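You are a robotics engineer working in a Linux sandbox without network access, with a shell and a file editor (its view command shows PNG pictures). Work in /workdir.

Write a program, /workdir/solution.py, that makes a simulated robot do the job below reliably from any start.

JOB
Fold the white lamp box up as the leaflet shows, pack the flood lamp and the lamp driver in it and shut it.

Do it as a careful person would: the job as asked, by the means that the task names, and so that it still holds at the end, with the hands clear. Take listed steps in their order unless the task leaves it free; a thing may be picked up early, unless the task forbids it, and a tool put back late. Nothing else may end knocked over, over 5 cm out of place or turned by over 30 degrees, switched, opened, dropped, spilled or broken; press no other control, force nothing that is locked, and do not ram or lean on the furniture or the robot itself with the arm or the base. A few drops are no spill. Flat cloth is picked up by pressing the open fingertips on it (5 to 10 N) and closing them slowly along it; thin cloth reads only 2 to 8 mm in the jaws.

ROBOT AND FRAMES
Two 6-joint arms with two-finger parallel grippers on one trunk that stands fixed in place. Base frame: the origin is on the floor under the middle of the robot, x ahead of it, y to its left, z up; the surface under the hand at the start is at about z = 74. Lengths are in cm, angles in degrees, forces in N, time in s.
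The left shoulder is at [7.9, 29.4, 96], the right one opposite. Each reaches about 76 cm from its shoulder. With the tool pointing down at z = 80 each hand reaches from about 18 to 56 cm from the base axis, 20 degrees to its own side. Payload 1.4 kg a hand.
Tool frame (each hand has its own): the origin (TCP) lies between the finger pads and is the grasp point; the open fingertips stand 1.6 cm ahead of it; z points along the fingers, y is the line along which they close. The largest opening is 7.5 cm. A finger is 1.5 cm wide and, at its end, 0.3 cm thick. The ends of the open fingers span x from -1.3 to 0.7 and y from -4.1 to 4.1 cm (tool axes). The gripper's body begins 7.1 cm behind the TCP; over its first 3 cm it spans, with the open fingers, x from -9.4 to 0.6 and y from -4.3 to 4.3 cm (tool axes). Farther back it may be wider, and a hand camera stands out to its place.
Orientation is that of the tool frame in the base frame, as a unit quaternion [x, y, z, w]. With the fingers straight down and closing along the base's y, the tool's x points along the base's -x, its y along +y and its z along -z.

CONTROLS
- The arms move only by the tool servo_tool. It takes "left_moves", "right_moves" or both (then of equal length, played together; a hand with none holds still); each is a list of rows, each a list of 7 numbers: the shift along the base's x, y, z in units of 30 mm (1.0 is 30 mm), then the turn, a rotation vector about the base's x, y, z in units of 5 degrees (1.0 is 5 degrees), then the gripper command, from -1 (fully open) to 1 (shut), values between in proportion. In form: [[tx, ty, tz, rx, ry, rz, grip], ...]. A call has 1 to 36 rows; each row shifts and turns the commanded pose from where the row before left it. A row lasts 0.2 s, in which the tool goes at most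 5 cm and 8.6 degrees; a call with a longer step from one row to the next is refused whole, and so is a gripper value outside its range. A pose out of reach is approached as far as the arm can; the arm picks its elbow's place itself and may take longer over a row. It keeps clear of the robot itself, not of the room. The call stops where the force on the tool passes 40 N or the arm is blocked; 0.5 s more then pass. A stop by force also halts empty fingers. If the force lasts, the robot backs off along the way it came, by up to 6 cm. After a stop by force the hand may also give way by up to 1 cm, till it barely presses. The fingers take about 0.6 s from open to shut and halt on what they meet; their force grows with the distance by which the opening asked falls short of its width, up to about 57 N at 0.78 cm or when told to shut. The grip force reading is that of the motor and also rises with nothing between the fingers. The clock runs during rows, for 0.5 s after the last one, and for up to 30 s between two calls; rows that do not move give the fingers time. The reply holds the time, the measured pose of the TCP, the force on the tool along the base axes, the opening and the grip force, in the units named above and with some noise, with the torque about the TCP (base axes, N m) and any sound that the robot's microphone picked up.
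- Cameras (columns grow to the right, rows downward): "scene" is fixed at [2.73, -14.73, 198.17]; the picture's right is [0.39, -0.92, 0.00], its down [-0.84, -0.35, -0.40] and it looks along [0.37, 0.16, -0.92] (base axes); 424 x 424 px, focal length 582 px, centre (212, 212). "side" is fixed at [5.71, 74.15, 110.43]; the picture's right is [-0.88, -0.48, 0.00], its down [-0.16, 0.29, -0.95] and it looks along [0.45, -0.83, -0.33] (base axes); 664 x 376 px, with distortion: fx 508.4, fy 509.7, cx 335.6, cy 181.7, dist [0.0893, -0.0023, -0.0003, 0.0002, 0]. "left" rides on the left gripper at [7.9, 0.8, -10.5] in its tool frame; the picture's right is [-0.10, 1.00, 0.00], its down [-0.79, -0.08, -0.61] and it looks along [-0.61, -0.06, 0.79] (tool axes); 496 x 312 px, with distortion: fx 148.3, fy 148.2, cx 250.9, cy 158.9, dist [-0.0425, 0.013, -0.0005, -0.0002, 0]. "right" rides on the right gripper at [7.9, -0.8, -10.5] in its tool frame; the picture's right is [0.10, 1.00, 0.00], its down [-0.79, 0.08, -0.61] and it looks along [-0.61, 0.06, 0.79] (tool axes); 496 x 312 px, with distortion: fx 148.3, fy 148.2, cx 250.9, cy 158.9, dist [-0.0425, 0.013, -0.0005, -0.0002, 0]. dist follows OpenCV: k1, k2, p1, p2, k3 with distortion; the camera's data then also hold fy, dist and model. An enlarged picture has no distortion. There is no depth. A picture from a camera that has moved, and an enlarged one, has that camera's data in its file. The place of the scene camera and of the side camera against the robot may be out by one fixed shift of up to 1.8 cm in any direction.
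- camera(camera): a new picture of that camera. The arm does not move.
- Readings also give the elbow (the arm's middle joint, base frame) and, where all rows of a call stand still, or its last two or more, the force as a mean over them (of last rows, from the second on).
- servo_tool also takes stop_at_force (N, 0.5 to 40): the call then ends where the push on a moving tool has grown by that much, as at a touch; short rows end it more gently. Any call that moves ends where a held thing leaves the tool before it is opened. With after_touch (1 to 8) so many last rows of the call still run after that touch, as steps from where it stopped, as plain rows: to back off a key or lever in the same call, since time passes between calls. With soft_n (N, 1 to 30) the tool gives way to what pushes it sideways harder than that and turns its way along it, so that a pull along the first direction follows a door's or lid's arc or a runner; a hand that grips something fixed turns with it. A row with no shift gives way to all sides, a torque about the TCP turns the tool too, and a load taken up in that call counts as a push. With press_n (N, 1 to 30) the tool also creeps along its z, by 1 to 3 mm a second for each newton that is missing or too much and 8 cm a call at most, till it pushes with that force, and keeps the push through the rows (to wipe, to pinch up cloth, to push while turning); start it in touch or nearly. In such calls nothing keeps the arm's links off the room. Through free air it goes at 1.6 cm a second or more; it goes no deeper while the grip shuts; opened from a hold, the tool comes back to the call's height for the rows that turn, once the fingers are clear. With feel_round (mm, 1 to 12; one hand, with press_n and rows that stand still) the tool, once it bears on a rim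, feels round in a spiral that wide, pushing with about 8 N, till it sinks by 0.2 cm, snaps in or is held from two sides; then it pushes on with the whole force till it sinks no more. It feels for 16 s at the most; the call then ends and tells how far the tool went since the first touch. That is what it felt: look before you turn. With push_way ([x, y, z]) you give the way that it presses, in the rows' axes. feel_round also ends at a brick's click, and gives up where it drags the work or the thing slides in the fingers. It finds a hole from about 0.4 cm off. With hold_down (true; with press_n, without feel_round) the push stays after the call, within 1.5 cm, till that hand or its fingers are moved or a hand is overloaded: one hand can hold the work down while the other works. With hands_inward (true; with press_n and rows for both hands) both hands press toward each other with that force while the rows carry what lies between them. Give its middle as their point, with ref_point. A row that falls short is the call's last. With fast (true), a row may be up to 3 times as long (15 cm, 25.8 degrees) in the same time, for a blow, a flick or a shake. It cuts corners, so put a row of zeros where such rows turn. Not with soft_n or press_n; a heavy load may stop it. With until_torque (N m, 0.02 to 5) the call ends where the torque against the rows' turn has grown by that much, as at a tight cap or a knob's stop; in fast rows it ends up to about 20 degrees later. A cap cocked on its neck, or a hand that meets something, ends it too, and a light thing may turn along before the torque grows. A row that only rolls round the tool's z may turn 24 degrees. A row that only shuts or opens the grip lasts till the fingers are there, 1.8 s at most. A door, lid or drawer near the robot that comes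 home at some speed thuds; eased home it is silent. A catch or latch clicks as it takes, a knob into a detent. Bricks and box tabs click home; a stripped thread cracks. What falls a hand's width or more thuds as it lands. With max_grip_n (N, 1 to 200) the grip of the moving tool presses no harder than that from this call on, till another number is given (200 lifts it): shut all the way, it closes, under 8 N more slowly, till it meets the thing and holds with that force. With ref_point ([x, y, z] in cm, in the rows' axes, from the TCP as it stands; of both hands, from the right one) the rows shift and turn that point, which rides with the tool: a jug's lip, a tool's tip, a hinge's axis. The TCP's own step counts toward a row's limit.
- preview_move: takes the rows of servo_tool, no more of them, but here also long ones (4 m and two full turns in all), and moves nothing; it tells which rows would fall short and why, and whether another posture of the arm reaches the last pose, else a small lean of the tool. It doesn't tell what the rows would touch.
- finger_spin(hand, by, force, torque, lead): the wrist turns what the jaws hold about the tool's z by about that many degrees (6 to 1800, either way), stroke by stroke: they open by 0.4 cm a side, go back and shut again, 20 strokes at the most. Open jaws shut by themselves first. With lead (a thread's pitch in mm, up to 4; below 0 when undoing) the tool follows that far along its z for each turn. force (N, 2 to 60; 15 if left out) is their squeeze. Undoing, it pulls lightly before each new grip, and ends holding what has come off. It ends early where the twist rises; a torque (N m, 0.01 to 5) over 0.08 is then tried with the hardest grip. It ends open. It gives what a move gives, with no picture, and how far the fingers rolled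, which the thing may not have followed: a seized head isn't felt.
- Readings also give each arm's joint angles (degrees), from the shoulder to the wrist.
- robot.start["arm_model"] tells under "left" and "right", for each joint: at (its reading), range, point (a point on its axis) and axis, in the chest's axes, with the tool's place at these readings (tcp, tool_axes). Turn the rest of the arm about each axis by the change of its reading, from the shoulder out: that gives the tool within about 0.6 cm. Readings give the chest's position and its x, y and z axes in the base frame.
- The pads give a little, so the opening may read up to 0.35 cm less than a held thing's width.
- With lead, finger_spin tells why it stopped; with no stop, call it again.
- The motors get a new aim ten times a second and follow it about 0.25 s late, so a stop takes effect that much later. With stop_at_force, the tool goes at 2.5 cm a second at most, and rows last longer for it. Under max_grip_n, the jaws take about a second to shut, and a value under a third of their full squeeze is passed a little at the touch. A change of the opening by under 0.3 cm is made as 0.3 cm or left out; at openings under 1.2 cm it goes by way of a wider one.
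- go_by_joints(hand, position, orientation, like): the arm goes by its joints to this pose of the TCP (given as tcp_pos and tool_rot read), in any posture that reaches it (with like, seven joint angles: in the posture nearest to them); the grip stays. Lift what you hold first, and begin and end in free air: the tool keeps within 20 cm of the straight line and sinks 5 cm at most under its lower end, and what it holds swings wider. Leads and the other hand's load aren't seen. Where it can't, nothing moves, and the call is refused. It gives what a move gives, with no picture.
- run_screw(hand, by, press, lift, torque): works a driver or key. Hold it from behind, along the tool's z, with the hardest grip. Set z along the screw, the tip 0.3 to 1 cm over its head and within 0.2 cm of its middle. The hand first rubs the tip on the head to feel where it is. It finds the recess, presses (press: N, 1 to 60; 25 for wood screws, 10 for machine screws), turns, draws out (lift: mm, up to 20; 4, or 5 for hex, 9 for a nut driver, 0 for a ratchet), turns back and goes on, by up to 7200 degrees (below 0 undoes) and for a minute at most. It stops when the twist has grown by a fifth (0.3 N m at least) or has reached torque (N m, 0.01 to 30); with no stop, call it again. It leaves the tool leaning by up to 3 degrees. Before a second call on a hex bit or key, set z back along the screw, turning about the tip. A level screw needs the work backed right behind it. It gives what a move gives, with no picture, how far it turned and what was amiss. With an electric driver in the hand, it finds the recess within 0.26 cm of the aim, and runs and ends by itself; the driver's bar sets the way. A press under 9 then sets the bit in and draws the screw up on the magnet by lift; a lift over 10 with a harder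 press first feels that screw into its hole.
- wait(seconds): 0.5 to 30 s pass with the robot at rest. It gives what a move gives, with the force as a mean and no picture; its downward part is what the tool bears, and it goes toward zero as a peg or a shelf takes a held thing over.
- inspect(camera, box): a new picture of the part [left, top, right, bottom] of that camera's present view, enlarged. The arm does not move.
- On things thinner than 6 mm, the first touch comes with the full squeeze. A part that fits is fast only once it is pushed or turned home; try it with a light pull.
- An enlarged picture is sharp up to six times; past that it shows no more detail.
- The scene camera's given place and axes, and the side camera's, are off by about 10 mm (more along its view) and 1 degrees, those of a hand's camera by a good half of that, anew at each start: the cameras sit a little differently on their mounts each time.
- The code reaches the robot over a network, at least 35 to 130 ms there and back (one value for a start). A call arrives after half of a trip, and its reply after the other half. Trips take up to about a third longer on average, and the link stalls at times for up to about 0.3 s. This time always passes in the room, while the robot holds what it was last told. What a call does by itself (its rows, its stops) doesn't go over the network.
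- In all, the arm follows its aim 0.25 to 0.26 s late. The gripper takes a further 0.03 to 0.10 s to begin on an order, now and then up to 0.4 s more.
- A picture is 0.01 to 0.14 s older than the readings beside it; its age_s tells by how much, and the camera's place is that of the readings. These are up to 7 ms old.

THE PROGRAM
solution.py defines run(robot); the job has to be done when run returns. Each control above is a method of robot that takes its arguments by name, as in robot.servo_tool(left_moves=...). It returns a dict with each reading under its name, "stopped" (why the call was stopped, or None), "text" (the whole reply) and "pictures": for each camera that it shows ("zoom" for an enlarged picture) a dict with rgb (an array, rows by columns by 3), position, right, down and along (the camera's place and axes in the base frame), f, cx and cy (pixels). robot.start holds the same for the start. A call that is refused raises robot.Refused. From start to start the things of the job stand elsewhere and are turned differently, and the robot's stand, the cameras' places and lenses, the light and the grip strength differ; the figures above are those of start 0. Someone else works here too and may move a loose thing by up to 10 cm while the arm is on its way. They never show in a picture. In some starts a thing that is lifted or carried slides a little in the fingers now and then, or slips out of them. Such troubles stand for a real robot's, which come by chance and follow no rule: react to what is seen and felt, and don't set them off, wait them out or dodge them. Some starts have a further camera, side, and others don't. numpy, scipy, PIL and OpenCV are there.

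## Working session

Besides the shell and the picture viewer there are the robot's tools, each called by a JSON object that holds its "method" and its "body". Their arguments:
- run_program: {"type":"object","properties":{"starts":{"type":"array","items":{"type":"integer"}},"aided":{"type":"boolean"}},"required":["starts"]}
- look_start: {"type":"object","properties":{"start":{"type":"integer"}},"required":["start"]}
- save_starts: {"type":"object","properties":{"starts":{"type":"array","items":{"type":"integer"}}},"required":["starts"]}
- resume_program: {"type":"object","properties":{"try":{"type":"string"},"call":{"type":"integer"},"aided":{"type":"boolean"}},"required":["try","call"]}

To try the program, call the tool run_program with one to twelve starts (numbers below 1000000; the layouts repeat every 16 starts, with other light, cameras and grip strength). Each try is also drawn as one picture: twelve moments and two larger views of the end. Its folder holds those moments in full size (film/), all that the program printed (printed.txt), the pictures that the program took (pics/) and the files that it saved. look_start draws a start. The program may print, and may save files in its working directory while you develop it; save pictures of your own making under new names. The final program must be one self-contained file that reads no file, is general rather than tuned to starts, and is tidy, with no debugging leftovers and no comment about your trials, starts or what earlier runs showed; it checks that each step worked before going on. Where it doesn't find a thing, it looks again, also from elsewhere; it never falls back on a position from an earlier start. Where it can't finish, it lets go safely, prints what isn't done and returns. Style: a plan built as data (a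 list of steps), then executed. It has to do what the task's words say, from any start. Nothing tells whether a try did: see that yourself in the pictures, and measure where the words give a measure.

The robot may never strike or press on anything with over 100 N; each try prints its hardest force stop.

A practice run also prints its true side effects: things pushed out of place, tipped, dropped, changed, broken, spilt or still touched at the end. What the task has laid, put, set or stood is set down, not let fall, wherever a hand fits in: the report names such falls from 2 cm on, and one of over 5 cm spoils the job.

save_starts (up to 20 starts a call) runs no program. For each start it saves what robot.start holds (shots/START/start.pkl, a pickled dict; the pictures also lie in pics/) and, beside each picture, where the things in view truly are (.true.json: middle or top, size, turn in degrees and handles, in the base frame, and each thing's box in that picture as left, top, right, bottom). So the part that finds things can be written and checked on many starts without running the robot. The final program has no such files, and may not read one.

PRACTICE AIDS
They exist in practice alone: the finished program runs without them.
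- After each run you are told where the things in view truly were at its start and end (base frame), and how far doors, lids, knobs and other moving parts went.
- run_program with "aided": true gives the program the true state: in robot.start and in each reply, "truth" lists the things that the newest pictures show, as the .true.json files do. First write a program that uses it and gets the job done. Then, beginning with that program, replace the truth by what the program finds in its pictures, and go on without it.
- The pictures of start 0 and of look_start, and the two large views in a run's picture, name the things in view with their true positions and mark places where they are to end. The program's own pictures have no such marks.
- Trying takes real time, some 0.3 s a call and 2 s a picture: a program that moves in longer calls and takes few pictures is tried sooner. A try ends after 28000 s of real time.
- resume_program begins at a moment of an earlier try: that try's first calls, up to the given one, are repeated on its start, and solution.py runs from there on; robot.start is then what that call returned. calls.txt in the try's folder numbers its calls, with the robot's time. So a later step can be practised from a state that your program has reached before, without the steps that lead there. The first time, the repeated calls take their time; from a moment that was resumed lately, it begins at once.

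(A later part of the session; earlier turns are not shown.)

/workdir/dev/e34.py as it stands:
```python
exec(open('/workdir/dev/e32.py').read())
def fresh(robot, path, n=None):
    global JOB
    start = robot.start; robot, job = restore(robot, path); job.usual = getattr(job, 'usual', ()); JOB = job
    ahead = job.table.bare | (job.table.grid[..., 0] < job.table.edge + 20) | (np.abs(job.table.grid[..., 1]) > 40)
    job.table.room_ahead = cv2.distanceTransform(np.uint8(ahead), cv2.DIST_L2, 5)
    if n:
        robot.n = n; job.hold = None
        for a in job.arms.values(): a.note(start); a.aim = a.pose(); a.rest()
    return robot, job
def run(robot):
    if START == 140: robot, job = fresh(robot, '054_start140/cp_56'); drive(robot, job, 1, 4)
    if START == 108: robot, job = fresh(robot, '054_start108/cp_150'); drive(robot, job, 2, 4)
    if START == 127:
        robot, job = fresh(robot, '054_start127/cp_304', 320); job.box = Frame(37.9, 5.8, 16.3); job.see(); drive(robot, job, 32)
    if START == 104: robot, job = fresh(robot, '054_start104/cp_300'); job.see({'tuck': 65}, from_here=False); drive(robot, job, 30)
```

```bash
cd /workdir; cat src/g_fold.py
```

```text
FINGER_HALF = 0.3


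def between(first, last, spacing=15):
    return np.linspace(first, last, int(abs(last - first) / spacing) + 2)


def outside(angle, radius):
    """Where a fingertip touches the outside of a panel folded by this angle: across from its crease, and above."""
    return radius * cos(angle) + FINGER_HALF * sin(angle), radius * sin(angle) - FINGER_HALF * cos(angle)


def pin(job, side, way_in, other, turned=0):
    """A fingertip keeps the floor pressed on the table."""
    x, y, _, *posture = way_in[-1]
    job.steady(side, way_in, [(x, y, CARD, *posture, 0, (0, 0, -force)) for force in (0, 15)], other, turned=turned)


def flick(job, side, frame, x, edge, radius, ahead=0):
    """A fingertip pushes against a flat panel's cut edge and carries it up by friction."""
    def pose(y, z, push=0, press=0):
        return x, y, z, 0, np.interp(z, (2, 4.5), (0, ahead)), np.interp(z, (3, 5), (-5, 5)), 0, (0, -push, -press)
    y = edge + FINGER_HALF
    job.go({side: [pose(y + 1, 2), pose(y + 1, 1)]}, frame)
    job.touch_down({side: frame.pose(side, *pose(y + 1, 0))})
    job.go({side: [pose(y + 1, 0.7), pose(y + 1, 0), pose(y + 1, 0, 0, 5), pose(y, 0, 10, 5)]}, frame, step=0.45)
    z = frame.from_base(job.arms[side].pose().tip)[2]
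    way = [pose(y, z, 10, press) for press in (3.5, 2, 0.5, -1)]
    way += [pose(y + radius * (cos(angle) - 1), z + radius * sin(angle), push) for angle, push in ((10, 10), (20, 10), (30, 10), (45, 9), (62, 5))]
    job.go({side: way + [pose(y - 0.85 * radius, 0.8 * radius, 1)]}, frame, step=2)
    job.go({side: [pose(y - 0.5 * radius, 0.95 * radius), (x, y + 2, 5, 0, ahead / 2, 30)]}, frame)


def hoist(job, side, frame, x, ahead, crease, edge, angle):
    """Pinches the raised end of a row of panels, swings the row up about its first crease, drawn taut, and lets it back."""
    def pose(at, pull, gap=0.0, beyond=0.0):
        radius = edge - crease - 1.8 + beyond
        return (x, crease + radius * cos(at), radius * sin(at), 0, ahead * min(at / 50, 1), np.interp(at, (10, 100), (45, 0)), gap,
                (0, pull * cos(at), pull * sin(at)))
    job.go({side: [(x, edge + 0.6, 5.1, 0, 0, 45, 4), (x, edge - 2.2, 2.3, 0, 0, 45, 4)]}, frame, step=2)
    job.go({side: [(x, edge - 2.2, 2.3, 0, 0, 45, gap) for gap in (3, 2, 1, 0, 0, 0)]}, frame, max_grip_n=200)
    job.go({side: [pose(at, 5) for at in between(20, angle, 10)] + [pose(angle, 5)] + [pose(at, 3) for at in between(angle, 55, 20)]}, frame, step=2.5)
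    job.go({side: [pose(55, 0, 0, -1)] * 2 + [pose(55, 0, 3, -1)] * 3 + [pose(55, 0, 3, 4)]}, frame)


def crosswise(job):
    """The side on which the lid lies, and a frame with the left hand's +y or the right hand's -y toward its end of the blank."""
    side = LEFT if wrap(job.box.yaw) > 0 else RIGHT
    return side, job.box.moved(0, 0, -90 * side)


def wall_arc(x, first, last, force, leans):
    """A fingertip on the outside of the front or back wall takes it from one angle to another."""
    way = []
    for angle in between(first, last):
        across, z = outside(angle, 4.2)
        slant = np.interp(angle, (0, 90, 120), (150, 60, 30))
        way.append((x, HALF_WIDTH + across, z, 0, 0, np.interp(angle, (40, 90, 130), leans), 0, (0, -force * sin(slant), -force * cos(slant))))
    return way


def pin_for_back(job):
    side = crosswise(job)[0]
    pin(job, -side, [(0, 8, 9, 0, 0, 25), (0, -1.5, 7, 0, 0, 32), (0, -1.5, 1, 0, 0, 32)], (0, 29, 9), -90 * side)


def flick_tuck(job):
    pin_for_back(job)
    flick(job, *crosswise(job), 0, 26.95, 5.6)
    job.see({'tuck': 36})


def lift_back(job):
    pin_for_back(job)
    hoist(job, *crosswise(job), 0, -20, HALF_WIDTH, 26.85, 106)
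    job.see({'back': 43, 'tuck': 8})


def pin_for_front(job):
    side = crosswise(job)[0]
    way_in = [(0, 20, 23, 0, -15, 40), (0, 8, 22, 0, -20, 30), (0, 3, 13, 0, -10, 20), (0.5, 1.5, 6, 0, 0, 20), (0.5, 1.5, 1, 0, 0, 20)]
    pin(job, side, way_in, (2.5, 15, 9), -90 * side)


def flick_front(job):
    pin_for_front(job)
    side, frame = crosswise(job)
    flick(job, -side, frame, 2.5, 11.3, HEIGHT)
    job.see({'front': 35})


def fold_front_and_back(job):
    """Each wall is taken far beyond upright; lying on the floor, it serves to hold the box while the other is folded."""
    pin_for_front(job)
    lid_side, frame = crosswise(job)
    side = -lid_side
    leans = (50, 35, 45)
    job.go({side: [(0, 14, 4, 0, 0, 45), (0, 12.7, 0.8, 0, 0, 50)] + wall_arc(0, 13, 90, 1, leans) + wall_arc(0, 100, 145, 4, leans)}, frame, step=2)
    across, z = outside(152, 4.2)
    job.go({side: [(0, HALF_WIDTH + across, z, 0, 0, out, 0, (0, 0, -force)) for out, force in ((45, 8), (58, 14))]}, frame, step=0.6)
    job.let_go()
    job.go({lid_side: [(0, 27, 14, 0, 0, 45), (0, 23, 5, 0, 0, 55), (0, 13, 3, 0, 0, 55)]}, frame)
    leans = (55, 42, 30)
    job.go({lid_side: wall_arc(0, 40, 90, 1, leans) + wall_arc(0, 100, 138, 4, leans)}, frame, step=1.5)
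    job.go({side: [(0, HALF_WIDTH + across, z, 0, 0, 58)] + wall_arc(0, 140, 70, 0, (65, 65, 62)) + [(0, 14, 4, 0, 0, 60), (0, 22, 10, 0, 0, 30)]}, frame, step=2)
    job.go({lid_side: [(0, HALF_WIDTH + across, z, 0, 0, 30, 0, (0, -1, -force)) for force in (6, 15)]}, frame, step=0.6)
    job.arms.call('wait', seconds=10)
    job.go({lid_side: wall_arc(0, 150, 70, 0, leans) + [(0, 15, 5, 0, 0, 45), (0, 22, 12, 0, 0, 10)]}, frame, step=1.5)
    job.see({'front': 82, 'back': 88, **{name: -14 for name in CREASES if 'ear' in name}})


WORK_PLACE = Frame(40, 0, 0)


def square(job):
    x, y, _ = WORK_PLACE.from_base(job.box.origin)
    return abs(wrap(job.box.yaw)) < 7 and (-3.5 if len(job.locked) == 2 else -2) < x < 1.5 and abs(y) < 3.5


def square_box(job):
    """The hand on the lid's side takes the front wall, and brings the box to the work place with the lid away from the robot.

    The hand goes a little beyond, as the box trails it.
    """
    job.let_go()
    side, start, goal = crosswise(job)[0], job.box, WORK_PLACE
    spin, wall = wrap(start.yaw), -HALF_WIDTH - 0.2 - 2 * cos(job.angles['front'])

    def pose(box, z, gap):
        return box.pose(side, wall, 2.8, z, -90, -12 * (job.angles['tuck'] > 30), 22, gap)
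    over_lid = [(-4, 20, 25, 0, -25, 15), (-5, -2, 25, 0, -25, 0, 6)]
    way_in = over_lid if abs(spin) > 45 else [start.pose(side, -7, 16, 14, -45, -10, 22, 6)]
    way_in = way_in + [pose(start, 13, 6), pose(start, 8, 6)]
    job.go({side: way_in, -side: [BASE.pose(-side, *FAR_ASIDE)]}, Frame(start.x, start.y))
    if not job.go({side: [pose(start, 4, gap) for gap in (6, 4, 2, 1, 0, 0)]}, step=1.5, max_grip_n=200):
        job.go({side: way_in[::-1]}, Frame(start.x, start.y))
        job.go({side: [job.stand_by(side)] for side in NAME})
        job.see()
        return
    shift = goal.origin - start.origin
    shift, spin_by = shift * (1 + 0.7 / max(np.linalg.norm(shift), 1)), -spin - np.clip(0.25 * spin, -3.5, 3.5)
    route = [Frame(*(start.origin + shift * share ** 2)[:2], spin + spin_by * share) for share in np.linspace(0, 1, 10)]
    job.go({side: [pose(box, 4, 0) for box in route] + [pose(route[-1], z, gap) for z, gap in ((4, 0), (4, 2), (4, 4), (4, 4), (9, 4))]}, step=2, swing=5)
    job.go({side: [(-6, 16, 13, -30, -10, 15)], -side: [job.stand_by(-side)]}, goal)
    job.box = goal
    job.see()


EAR_POSTURES = {'back': ((25, -10, 47), (20, -12, 55), (25, -44, 40), (22, -48, 33)),
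                'front': ((66, -20, 33), (65, -12, 32), (64, -5, 31), (62, 5, 30))}
EAR_OVERFOLD = {'back': 158, 'front': 148}
WALL_SIGN = {'back': 1, 'front': -1}
BY_FRONT_WALL, CLEAR_OF_WALLS = (-2.2, 3.4, 0, -22, 17), (-0.5, 3.9, -85, -14, 26)
BESIDE_BOX = (-3, 21.5, 14, 0, -25, 20)


def pin_floor(job, side, hold):
    """Comes down between the walls, along the fingers."""
    x, y, yaw, ahead, out = hold
    way_in = [(x + back * sin(ahead), y + across * sin(out) - 0.3 * (z > 1), z, yaw, ahead, out) for z, back, across in ((13, 5, 4), (5, 2, 0), (1, 0, 0))]
    pin(job, side, [BESIDE_BOX] + way_in, BESIDE_BOX)


def fold_ear(job, side, wall):
    """A fingertip takes an ear far round its upright crease, and lets it spring back."""
    pin_floor(job, -side, BY_FRONT_WALL)
    name, sign = f'{NAME[side]} {wall} ear', WALL_SIGN[wall]

    def pose(angle, force=0.0, beyond=0.0, off=0.0):
        radius = np.interp(angle, (90, 150), (2.45, 3.2)) + beyond
        angles = {**job.angles, f'left {wall} ear': angle, wall: np.interp(angle, (90, 150), (job.angles[wall], min(job.angles[wall], 62)))}
        tip = on_panel(angles, f'left {wall} ear', (sign * (HALF_WIDTH + 1.8), EAR_HINGE + radius, -0.35 - off))
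        low = max(1.9 - tip[2], 0) * (angle < 90)
        tip += vec(sign * cos(angles[wall]) / sin(angles[wall]), 0, 1) * low
        posture = [np.interp(angle, (0, 45, 90, 150), values) for values in zip(*EAR_POSTURES[wall])]
        return (*tip, *posture, 0, (-sign * force * cos(angle), -force * sin(angle), 0))
    start = min(job.angles[name], 90)
    entry = pose(start, 0, 4.5, 1.5)
    job.go({side: [(entry[0], max(entry[1], 16), 8, entry[3], min(entry[4], -3), entry[5]), entry, pose(start, off=1.2)]})
    last = EAR_OVERFOLD[wall]
    job.go({side: [pose(angle, np.interp(angle, (0, 150), (1, 2.5))) for angle in between(start, last)] + [pose(last, 2.5)] * 14}, step=1.2)
    job.go({side: [pose(angle) for angle in between(last - 8, 70, 20)] + [(pose(70)[0], 15, 6, *pose(70)[3:])]}, step=2)
    job.see({name: 90})


def right_front(job, side):
    """Pushes the front wall upright, from outside, near its end."""
    pin_floor(job, -side, CLEAR_OF_WALLS)
    posture = (66, -25, 40)

    def pose(angle, y, force=0.0):
        across, z = outside(angle, 3.6)
        return -HALF_WIDTH - across - 0.3, y, z, *posture, 0, (force, 0, 0)
    start = job.angles['front'] - 22
    job.go({side: [(-9, 20, 10, *posture), pose(start, 13), pose(start, 6.8)]})
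    job.go({side: [pose(angle, 6.8, 1.5) for angle in between(start, 95)] + [pose(95, 6.8, 1.5)] * 3}, step=1)
    job.go({side: [pose(60, 6.8), pose(60, 13), (-7, 20, 12, 30, -25, 30)]}, step=2.5)
    job.see({'front': 89})


def right_back(job, side):
    """Pushes the back wall upright, from outside, reaching in under the lid's wing."""
    pin_floor(job, -side, CLEAR_OF_WALLS)

    def pose(angle, y, force=0.0):
        across, z = outside(angle, 3.6)
        return HALF_WIDTH + across + 0.3, y, z + (y - 7) * 0.3, 0, -8, 67, 0, (-force, 0, 0)
    start = job.angles['back'] - 22
    job.go({side: [(3, 21, 11, 0, -15, 45), pose(start, 16), pose(start, 12), pose(start, 7)]})
    job.go({side: [pose(angle, 7, 1.5) for angle in between(start, 104)] + [pose(104, 7, 1.5)] * 8}, step=1)
    job.go({side: [pose(66, 7), pose(66, 12), pose(66, 16), (3, 22, 10, 0, -10, 40)]}, step=2.5)
    job.see({'back': 91})


def jaws(job, side, stages, lean):
    """Poses of a hand that closes across a side wall. A stage: the upper fingertip's y and z, opening, outward lean and push."""
    def pose(y, z, gap, out, push=0, press=0):
        place = job.box.pose(side, -1.7, y + gap / 2 * cos(out), z - gap / 2 * sin(out), gap=gap, push=(0, -push, -press))
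        return place._replace(axes=job.box.axes @ turn(-side * out) @ turn(y=-lean) @ DOWN)
    return {side: [pose(*stage) for stage in stages]}


def lean_for(job, side, hardest):
    """How far the hand leans away from the lid: as far as the robot's trunk allows in the hardest stage."""
    return next((lean for lean in (26, 23, 20, 17) if job.arms[side].allows(jaws(job, side, [hardest], lean)[side][0])), 14)


def side_angles(side, **angles):
    return {f'{NAME[side]} {part}': angle for part, angle in angles.items()}


def flick_side(job, side):
    """Lifts the inner wall's end off the table."""
    pin_floor(job, -side, CLEAR_OF_WALLS)
    flick(job, side, job.box, -2.5, 21.3, 6, -20)
    job.see(side_angles(side, inner=32))


def lift_side(job, side):
    pin_floor(job, -side, CLEAR_OF_WALLS)
    hoist(job, side, job.box, -2, -24, HALF_LENGTH, 21.3, 92)
    job.see(side_angles(side, outer=43, inner=16))


def iron(job, side, way_in, push, press):
    """The shut fingers, lying across the upright side wall, press its narrow top flat."""
    pressing = (6.6, 6.1, 0, 65, push, press)
    lean = lean_for(job, side, pressing)
    for stages, step in way_in + [([(6.6, 6.4, 0, 65, push / 3, 3), pressing], 0.5)]:
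        job.go(jaws(job, side, stages, lean), step=step)
    job.arms.call('wait', seconds=4)
    job.go(jaws(job, side, ((6.6, 6.1, 0, 65, 1, 2), (7.6, 7.6, 0, 65), (11, 9, 0, 65)), lean), step=1.5)


def crease_top(job, side):
    """Takes the row of side panels upright by the inner wall, and creases the top."""
    pin_floor(job, -side, CLEAR_OF_WALLS)
    arc = [(HALF_LENGTH + radius * cos(angle), radius * sin(angle), 0, 65) for angle, radius in ((45, 8.1), (60, 8.2), (75, 8.3), (90, 8.5))]
    iron(job, side, [([(22, 10, 0, 45), (20, 5.5, 0, 60), (15.5, 4.3, 0, 64)], 3.5), (arc + [(6.9, 8.2, 0, 65), (6.6, 7, 0, 65)], 1.2)], 6, 21)
    job.see(side_angles(side, outer=49, top=52, inner=40))


def note_lock(job, side):
    if job.arms.clicks:
        job.locked.add(side)
        job.angles.update({name: 90.0 for name in ('front', 'back', f'{NAME[side]} front ear', f'{NAME[side]} back ear')})
    job.see(side_angles(side, outer=90, top=90, inner=90))


def roll_side(job, side):
    """The lower fingertip backs the outer wall while the upper one rolls the inner wall down over the ears.

    The fingers then pinch the rolled wall and push it down till its tab clicks into the floor's slot.
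    """
    pin_floor(job, -side, CLEAR_OF_WALLS)
    job.arms.clicks = 0
    lean = lean_for(job, side, (8.35, 3, 0, 0, 0, 26))
    way = partial(jaws, job, side, lean=lean)
    job.go(way(((12, 9.5, 6, 62), (9, 8.4, 6, 62), (6.2, 7.4, 5.6, 60))), step=1.5, max_grip_n=200)
    job.go(way(((4.9, 7.4, 5.7, 47), (4.9, 6.5, 5, 42), (5, 5.3, 4.3, 34), (5.3, 4.2, 3.6, 22), (5.8, 3.3, 2.9, 12),
                (6.4, 2.8, 2.3, 4), (7.2, 2.8, 1.5, 0))), step=0.6, swing=4)
    job.go(way([(8, 3, 0.7, 0)] * 3))
    job.go(way([(8.35, 3, 0, 0)] * 4), max_grip_n=15)
    for force, grip in ((16, 15), (21, 15), (26, 15), (31, 22), (36, 30)):
        if not job.arms.clicks:
            pushing = (8.35, 3, 0, 0, 0, force)
            job.go(way([pushing] * 3, lean=min(lean, lean_for(job, side, pushing))), step=0.4, max_grip_n=grip)
    job.arms.call('wait', seconds=2)
    job.go(way([(8.35, 2.6, 0, 0, 0, 8), (6.85, 2.6, 3, 0, 0, 3), (6.85, 2.6, 3, 0), (6.85, 2.8, 3, 0)]), step=1.5, max_grip_n=200)
    job.go({side: [(-4.5, 8.35, 9, 0, -lean, 0, 3), BESIDE_BOX]}, step=2)
    note_lock(job, side)


def press_home(job, side):
    """Presses on the top of a wall that is rolled but has not clicked."""
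    pin_floor(job, -side, CLEAR_OF_WALLS)
    job.arms.clicks = 0
    for force in (21, 28, 34):
        if not job.arms.clicks:
            iron(job, side, [([(12, 10, 0, 65), (6.6, 8, 0, 65)], 2)], 1, force)
    job.go({side: [BESIDE_BOX]})
    note_lock(job, side)
```

```bash
cd /workdir; ls runs/059_start205/pics | sed -n 190,260p | tr '\n' ' '; ls runs/059_start205/film; sed -n 150,215p runs/059_start205/calls.txt | cut -c1-200
```

```text
00_0s.png
01_22s.png
02_40s.png
03_72s.png
04_99s.png
05_131s.png
06_157s.png
07_201s.png
08_256s.png
09_321s.png
10_377s.png
11_451s.png
150 298.8 s servo_tool
151 300.8 s servo_tool
152 305.0 s servo_tool
153 307.7 s servo_tool
154 309.4 s servo_tool
155 309.4 s camera
156 309.5 s camera
157 313.2 s servo_tool
158 315.2 s servo_tool
159 319.0 s servo_tool
160 320.2 s servo_tool
161 321.4 s servo_tool
162 323.0 s servo_tool
163 323.0 s camera
164 323.1 s camera
165 326.4 s go_by_joints
166 328.8 s servo_tool
167 331.7 s servo_tool
168 334.1 s servo_tool
169 338.7 s wait
170 340.6 s servo_tool
171 340.7 s camera
172 340.8 s camera
173 346.9 s servo_tool
174 348.2 s servo_tool
175 352.9 s servo_tool
176 354.1 s servo_tool
177 355.6 s servo_tool
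178 357.6 s servo_tool
179 358.8 s servo_tool
180 360.6 s servo_tool
181 361.8 s servo_tool
182 364.3 s wait
183 365.7 s servo_tool
184 368.7 s servo_tool
185 368.7 s camera
186 368.8 s camera
187 373.3 s go_by_joints
188 376.5 s servo_tool
189 380.6 s servo_tool
190 381.8 s servo_tool
191 383.3 s servo_tool
192 385.3 s servo_tool
193 386.5 s servo_tool
194 387.6 s servo_tool
195 390.2 s wait
196 391.8 s servo_tool
197 394.8 s servo_tool
198 394.8 s camera
199 394.9 s camera
200 401.7 s servo_tool
201 405.7 s servo_tool
202 406.9 s servo_tool
203 408.4 s servo_tool
204 410.4 s servo_tool
205 411.7 s servo_tool
206 412.8 s servo_tool
207 415.4 s wait
208 417.1 s servo_tool
209 420.1 s servo_tool
210 420.1 s camera
211 420.2 s camera
212 428.0 s servo_tool
213 428.8 s go_by_joints
214 430.4 s servo_tool
215 430.4 s camera
```

```bash
cd /workdir; cat src/b_arms.py; cat dev/e32.py 2>/dev/null || ls dev
```

```text
FLANGE = np.array([4.36, 0.0, 16.64])
CAMERA_END = np.array([8.8, 0.0, -12.7])
UPPER_ARM, FOREARM, WRIST_LINK, FOREARM_BEND = 26.4, 25.22, 7.4, 13.76
JOINT_RANGE = np.array([[-148, 173], [-88, 118], [2, 175], [-88, 88], [2, 178], [-118, 118]])
STIFFNESS = np.array([80.0, 80.0, 80.0, 10.0, 10.0, 10.0])
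FRICTION, LOAD_FRICTION = np.array([0.28, 0.12, 0.2, 0.8, 0.72, 0.72]), 0.18
SAG = np.array([0.0, 0.03, 0.05, 0.0, 0.0, 0.0])
SOFTNESS = np.array([0.2, 0.2, 0.13])


def forward(side, joints):
    """The tool's place and axes for six joint angles, and a point on and the way of each joint's axis."""
    swing = turn(z=-side * joints[0])
    base = vec(6, 30 * side, 96)
    shoulder = base + swing @ vec(2, 0, 0)
    elbow = shoulder + swing @ turn(y=joints[1])[:, 2] * UPPER_ARM
    cuff = elbow + swing @ turn(y=joints[1] + joints[2] - FOREARM_BEND)[:, 2] * FOREARM
    link = swing @ turn(y=sum(joints[1:4]))
    wrist = cuff + link[:, 2] * WRIST_LINK
    axes = link @ turn(x=side * (90 - joints[4])) @ turn(z=-side * joints[5])
    ways = [vec(0, 0, -side), swing[:, 1], swing[:, 1], swing[:, 1], -side * link[:, 0], -side * axes[:, 2]]
    return wrist + axes @ FLANGE, axes, np.array([base, shoulder, elbow, cuff, wrist, wrist]), np.array(ways)


def inverse(side, place, axes):
    """The joint angles for a tool pose, and the margin in degrees by which the arm reaches it."""
    wrist = place - axes @ FLANGE - vec(6, 30 * side, 96)
    bearing = np.degrees(np.arctan2(wrist[1], wrist[0]))
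    pitch, roll, spin = Rotation.from_matrix(turn(z=-bearing) @ axes).as_euler('YXZ', degrees=True)
    pitch %= 360
    far, high = np.hypot(*wrist[:2]) - 2 - WRIST_LINK * sin(pitch), wrist[2] - WRIST_LINK * cos(pitch)
    span = np.hypot(far, high)
    bend = np.degrees(np.arccos(np.clip((span ** 2 - UPPER_ARM ** 2 - FOREARM ** 2) / (2 * UPPER_ARM * FOREARM), -1, 1)))
    shoulder = np.degrees(np.arctan2(far, high) - np.arctan2(FOREARM * sin(bend), UPPER_ARM + FOREARM * cos(bend)))
    elbow = bend + FOREARM_BEND
    joints = vec(-side * bearing, shoulder, elbow, pitch - shoulder - elbow, 90 - side * roll, -side * spin)
    margin = min(np.min(joints - JOINT_RANGE[:, 0]), np.min(JOINT_RANGE[:, 1] - joints), 4 * (UPPER_ARM + FOREARM - span))
    return joints, margin


class Arm:
    """One soft arm. It turns a wanted pose into a command that allows for joint errors, friction and load."""

    def __init__(self, side, reading):
        self.side, self.name = side, NAME[side]
        self.errors, self.trail = np.zeros(6), []
        self.note(reading)
        self.aim = self.pose()
        self.rest()
        self.unsure = False

    def note(self, reading):
        self.place = vec(*reading[self.name + '_tcp_pos'])
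        self.axes = Rotation.from_quat(reading[self.name + '_tool_rot']).as_matrix()
        self.joints = inverse(self.side, self.place, self.axes)[0]
        self.gap, self.force = reading[self.name + '_finger_gap'], vec(*reading[self.name + '_wrist_force'])

    def pose(self):
        place, axes = forward(self.side, self.joints + self.errors)[:2]
        return Pose(place + axes @ TIP, axes, self.gap)

    def rest(self):
        """After a stop the robot's command is about the measured pose."""
        self.aim = self.pose()._replace(gap=self.aim.gap)
        self.command, self.wanted, self.lead, self.unsure = (self.place, self.axes), self.joints, np.zeros(6), True

    def correct(self, errors):
        """Takes over new joint errors, without moving."""
        place, axes = forward(self.side, self.joints_for(self.aim)[0] + errors)[:2]
        self.errors, self.aim = errors, self.aim._replace(tip=place + axes @ TIP, axes=axes)

    def joints_for(self, pose):
        joints, margin = inverse(self.side, pose.tip - pose.axes @ TIP, pose.axes)
        return joints - self.errors, margin

    def allows(self, pose):
        """Whether the arm reaches this pose with its wrist and its camera clear of the trunk and of its own upper arm."""
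        joints, margin = self.joints_for(pose)
        place, axes, points, _ = forward(self.side, joints + self.give(joints, pose.push))
        camera, upper_arm = place + axes @ CAMERA_END, np.linspace(points[0], points[2], 8)
        return margin > 4 and points[4, 0] > 22.5 and (camera[0] > 18.5 or camera[2] > 89.5) \
            and np.linalg.norm(upper_arm - camera, axis=1).min() > 8

    def give(self, joints, push):
        """How far the joints give way when the fingertips push with this force."""
        place, axes, points, ways = forward(self.side, joints)
        return np.degrees(np.cross(ways, place + axes @ TIP - points) @ push / 100 / STIFFNESS)

    def weight(self, joints):
        """How far the joints would give way to the arm's own weight."""
        place, axes, points, ways = forward(self.side, joints)
        masses = ((points[1:3].mean(axis=0), 1.3, 2), (points[2:4].mean(axis=0), 0.9, 3), (points[4], 0.7, 4), (place + axes @ vec(-3, 0, -9), 0.9, 6))
        torques = sum(np.cross(ways, middle - points)[:, 2] * -9.81 * mass * (np.arange(6) < joints_before) for middle, mass, joints_before in masses)
        return np.degrees(torques / 100 / STIFFNESS)

    def rows(self, poses):
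        """The rows of one call. What the command is after each is kept, since the call may end early."""
        self.trail = [(self.aim, self.wanted, self.command, self.lead)]
        return [self.row(pose) for pose in poses]

    def back_to(self, number, far=0.0, angle=0.0):
        """The call has ended with this row, which may have fallen short by some way and angle."""
        self.aim, self.wanted, (place, axes), self.lead = self.trail[number]
        place_before, axes_before = self.trail[number - 1][2]
        shift, rotation = (part * size / (np.linalg.norm(part) + 1e-6)
                           for part, size in ((place_before - place, far), (turn_of(axes_before @ axes.T), angle)))
        self.command, self.unsure = (place + shift, turn(*rotation) @ axes), self.unsure or far + angle > 0

    def row(self, pose):
        joints = self.joints_for(pose)[0]
        give, weight = self.give(joints, pose.push), self.weight(joints)
        wanted, friction = joints + give - SAG * weight, FRICTION + LOAD_FRICTION * np.abs(weight - give)
        self.lead = np.clip(self.lead + 5 * (wanted - self.wanted), -friction, friction)
        place, axes = forward(self.side, wanted + self.lead)[:2]
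        shift, rotation = place - self.command[0], turn_of(axes @ self.command[1].T)
        self.aim, self.wanted, self.command = pose, wanted, (place, axes)
        self.trail.append((pose, wanted, self.command, self.lead))
        return [float(v) for v in (*shift / 3, *rotation / 5, np.clip(1 - 2 * pose.gap / WIDEST, -1, 1))]


class Arms(dict):
    """Both arms, by side."""

    def __init__(self, robot):
        super().__init__({side: Arm(side, robot.start) for side in NAME})
        self.robot, self.reading, self.clicks = robot, robot.start, 0

    def call(self, control, **arguments):
        try:
            self.reading = getattr(self.robot, control)(**arguments)
        except self.robot.Refused as refusal:
            raise Trouble(f'the robot refused a move ({refusal})') from refusal
        for arm in self.values():
            arm.note(self.reading)
        self.clicks += self.reading['text'].count('click')
        return self.reading['text']

    def reaches(self, side, poses):
        """Asks the robot whether the arm gets through these poses, if the other one is out of the way."""
        text = self.robot.preview_move(**{NAME[side] + '_moves': copy(self[side]).rows(poses)})['text']
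        return 'short' not in text or 'other arm' in text

    def make_sure(self, arm):
        """In free air, a hand whose command is no longer known exactly is given it anew."""
        astray = np.linalg.norm(arm.pose().tip - arm.aim.tip) > 1.3
        if (arm.unsure or astray) and arm.aim.tip[2] > TABLE + 7.5 and not arm.aim.push.any() and arm.allows(arm.aim):
            place, axes = forward(arm.side, arm.wanted)[:2]
            with suppress(Trouble):
                self.call('go_by_joints', hand=arm.name, position=place.tolist(), like=np.insert(arm.wanted, 2, 0).tolist(),
                          orientation=Rotation.from_matrix(axes).as_quat().tolist())
                arm.command, arm.lead, arm.unsure = (place, axes), np.zeros(6), False

    def paths(self, ways, step, swing):
        """The ways, in steps that are short enough for one row each. The hands pass their n-th poses together."""
        paths = {side: [self[side].aim] for side in ways}
        for k in range(max(map(len, ways.values()))):
            legs = {side: (paths[side][-1], way[min(k, len(way) - 1)]) for side, way in ways.items()}
            count = int(np.ceil(max(max(np.linalg.norm(b.tip - a.tip + (b.push - a.push) * SOFTNESS) / step,
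                                        np.linalg.norm(turn_of(b.axes @ a.axes.T)) / swing, 0.1) for a, b in legs.values()) - 1e-6))
            for side, (a, b) in legs.items():
                paths[side] += [a.toward(b, n / count) for n in range(1, count + 1)]
        return {side: path[1:] for side, path in paths.items()}

    def halt(self, moving):
        """A stop ends the push of both hands; one that only holds the work takes its push up again."""
        holds = {side: [arm.aim] for side, arm in self.items() if side not in moving and arm.aim.push.any()}
        for arm in self.values():
            arm.rest()
        if holds:
            self.move(holds, step=1.0)

    def move(self, ways, step=3.5, swing=7.0, carrying=False, **options):
        """ways: for each side a list of poses. Returns whether the hands got through them.

        The move goes on after a row that falls a little short, after a jolt to the other hand, and after
        card has slid out from between the fingers.
        """
        for side in ways:
            self.make_sure(self[side])
        stops = 0
        while all(ways.values()):
            paths = self.paths(ways, step, swing)
            rows = {NAME[side] + '_moves': self[side].rows(path[:36]) for side, path in paths.items()}
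            every = np.array(sum(rows.values(), []))
            long_rows = np.linalg.norm(every[:, :3], axis=1).max() > 1.65 or np.linalg.norm(every[:, 3:6], axis=1).max() > 1.7
            text = self.call('servo_tool', **rows, **options, **({'fast': True} if long_rows else {}))
            done = len(every) // len(rows)
            if self.reading['stopped']:
                self.halt(ways)
                stops, stop = stops + 1, re.search(r'stopped in row (\d+) \((left|right) hand\)(.*left the tool)?', text)
                if carrying or stops > 3 or not stop or stop[2] + '_moves' in rows and not stop[3]:
                    return False
                done = int(stop[1]) - 1
            else:
                short = {name: (int(row), float(far), float(angle)) for name, row, far, angle
                         in re.findall(r'(left|right) hand out of reach.*?row (\d+).*?short by ([\d.]+) cm and ([\d.]+)', text)}
                done = max((row for row, _, _ in short.values()), default=done)
                for side in ways:
                    self[side].back_to(done, *short.get(NAME[side], ())[1:])
                if any(far > 4 or angle > 12 for _, far, angle in short.values()):
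                    for side in ways:
                        self[side].rest()
                    return False
            ways = {side: path[done:] for side, path in paths.items()}
        return True
import traceback
_see, _agrees = Job.see, Fit.agrees
def agrees(fit):
    ok = _agrees(fit); fit.quality = fit.shares(); QUAL.append(f'{fit.quality[0]:.3f}/{fit.quality[1]:.2f}' + ('' if ok else '!'))
    for p in fit.pictures: keep(p.view, NAME[p.view.side] + str(len(QUAL)), JOB)
    return ok
Fit.agrees = agrees
def logged_see(job, *a, **k):
    r = job.robot; QUAL.clear(); true = r.box()
    if true and not hasattr(job, 'gauge'): job.gauge = Frame(*job.box.to_base(true.from_base(BASE.origin))[:2], job.box.yaw - true.yaw)
    try: _see(job, *a, **k)
    finally:
        true = r.box()
        if true:
            t = job.gauge.moved(true.x, true.y, true.yaw); A = r.angles(); d = {n: job.angles[n] - A[n] for n in A}
            for s in NAME.values():
                if s + ' top' in d and s + ' inner' in d: d[s + ' inner'] += d.pop(s + ' top')
            r.say('SAW', fr(job.box), f'err {job.box.x - t.x:.1f} {job.box.y - t.y:.1f} {wrap(job.box.yaw - t.yaw):.1f}', *[f'{short(n)}{v:+.0f}' for n, v in d.items() if abs(v) > 4.5], *QUAL); r.say('SEE', r.state())
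        else: r.say('SAW', fr(job.box), *[f'{short(n)}:{v:.0f}' for n, v in job.angles.items() if abs(v) > 4.5], *QUAL)
Job.see = logged_see; QUAL = []
def drive(robot, job, first=0, last=99):
    global JOB; JOB = job
    plan = make_plan(); titles = [s.title for s in plan]
    def logged(step, k):
        def action(job):
            robot.say('DO', k, step.title); robot.step = k; sabotage(job, k, step); step.action(job)
        return step._replace(action=action, needs=tuple(logged(n, k) for n in step.needs))
    for k, step in list(enumerate(plan))[first:last]:
        try:
            carry_out(job, logged(step, k))
        except Trouble as t:
            robot.say('FAILED', k, step.title, t, robot.state()); checkpoint(job, 'failed'); return
        except Exception:
            robot.say('CRASH', traceback.format_exc()); return
        if k == 0: robot.say('blank', fr(job.box), 'true', fr(robot.box()), 'edge', job.table.edge, 'goal', fr(job.goal), len(job.eyes.sightings), {short(n): (fr(i.frame), robot.T.get(n, {}).get('centre')) for n, i in job.items.items()})
        if k >= 2 and robot.n != getattr(robot, 'last_cp', None): checkpoint(job, f'after {k}'); robot.last_cp = robot.n
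    robot.say('ALL DONE', robot.state())
def sabotage(job, k, step): pass
def run(robot):
    robot = Spy(robot); job = Job(robot); watch(job); drive(robot, job)
```

```bash
cd /workdir; ls runs/059_start205/pics | wc -l; ls runs/059_start205/pics | tail -40 | tr '\n' ' '
```

```text
132
169_left.json 169_left.png 170_right.json 170_right.png 174_left.json 174_left.png 175_right.json 175_right.png 180_left.json 180_left.png 181_right.json 181_right.png 188_left.json 188_left.png 189_right.json 189_right.png 197_left.json 197_left.png 198_right.json 198_right.png 206_left.json 206_left.png 207_right.json 207_right.png 221_left.json 221_left.png 222_right.json 222_right.png 235_left.json 235_left.png 236_right.json 236_right.png 248_left.json 248_left.png 249_right.json 249_right.png 254_left.json 254_left.png 255_right.json 255_right.png 
```

```bash
cd /workdir; python -c "
import cv2, numpy as np
rows=[]
for a,b in ((188,189),(197,198),(206,207),(221,222)):
    rows.append(np.hstack([cv2.imread(f'runs/059_start205/pics/{a}_left.png'),cv2.imread(f'runs/059_start205/pics/{b}_right.png')]))
cv2.imwrite('pics/m.png', cv2.resize(np.vstack(rows),None,fx=1.3,fy=1.3))
"
```

```text
(no output)
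```

View /workdir/pics/m.png

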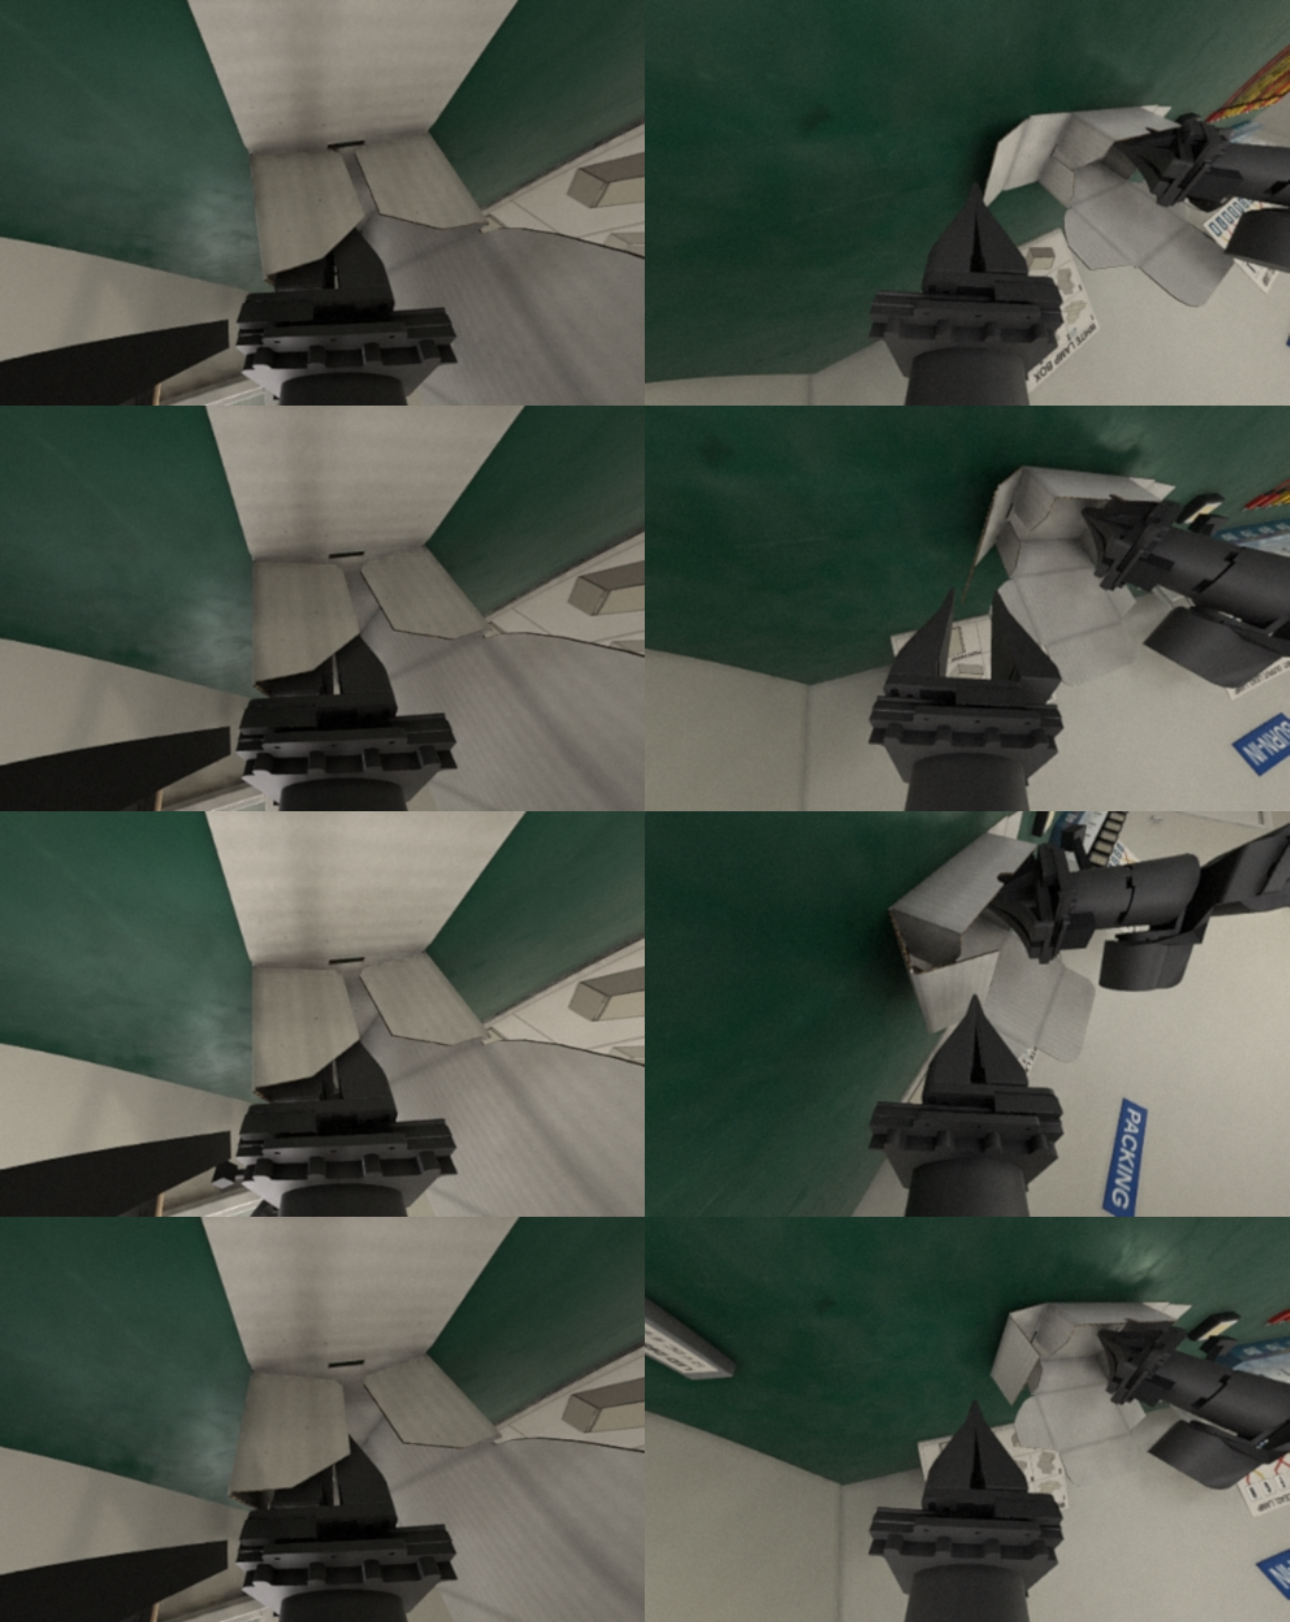

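```bash
cd /workdir; cat dev/build.py; cat dev/e35.py; ls dev; cat dev/spy.py 2>/dev/null | head -90
```

```text
"""python dev/build.py [experiment] : solution.py = src parts (+ dev tools + experiment)"""
import sys, glob
parts = sorted(glob.glob('/workdir/src/*.py'))
if len(sys.argv) > 1: parts = [p for p in parts if 'zz_' not in p] + ['/workdir/dev/tools.py', f'/workdir/dev/{sys.argv[1]}.py']
open('/workdir/solution.py', 'w').write('\n\n\n'.join(open(p).read().strip('\n') for p in parts) + '\n')
compile(open('/workdir/solution.py').read(), 'solution.py', 'exec')
exec(open('/workdir/dev/e34.py').read())
def run(robot):
    robot, job = fresh(robot, '061_start204/cp_183'); drive(robot, job, 18, 20)
base.py
build.py
clr.py
cp.py
ctl.py
e1.py
e10.py
e11.py
e12.py
e13.py
e14.py
e15.py
e16.py
e17.py
e18.py
e19.py
e2.py
e20.py
e21.py
e22.py
e23.py
e24.py
e25.py
e26.py
e27.py
e28.py
e29.py
e3.py
e30.py
e31.py
e32.py
e32a.py
e33.py
e34.py
e35.py
e4.py
e5.py
e6.py
e7.py
e8.py
e9.py
ev.py
h.py
kin.py
lg.py
mont.py
pnp.py
rep.py
replay.py
rp.py
steps.py
sub.py
sv.py
tk.py
tk_algo.py
tools.py
top.py
ts.py
vw.py
```

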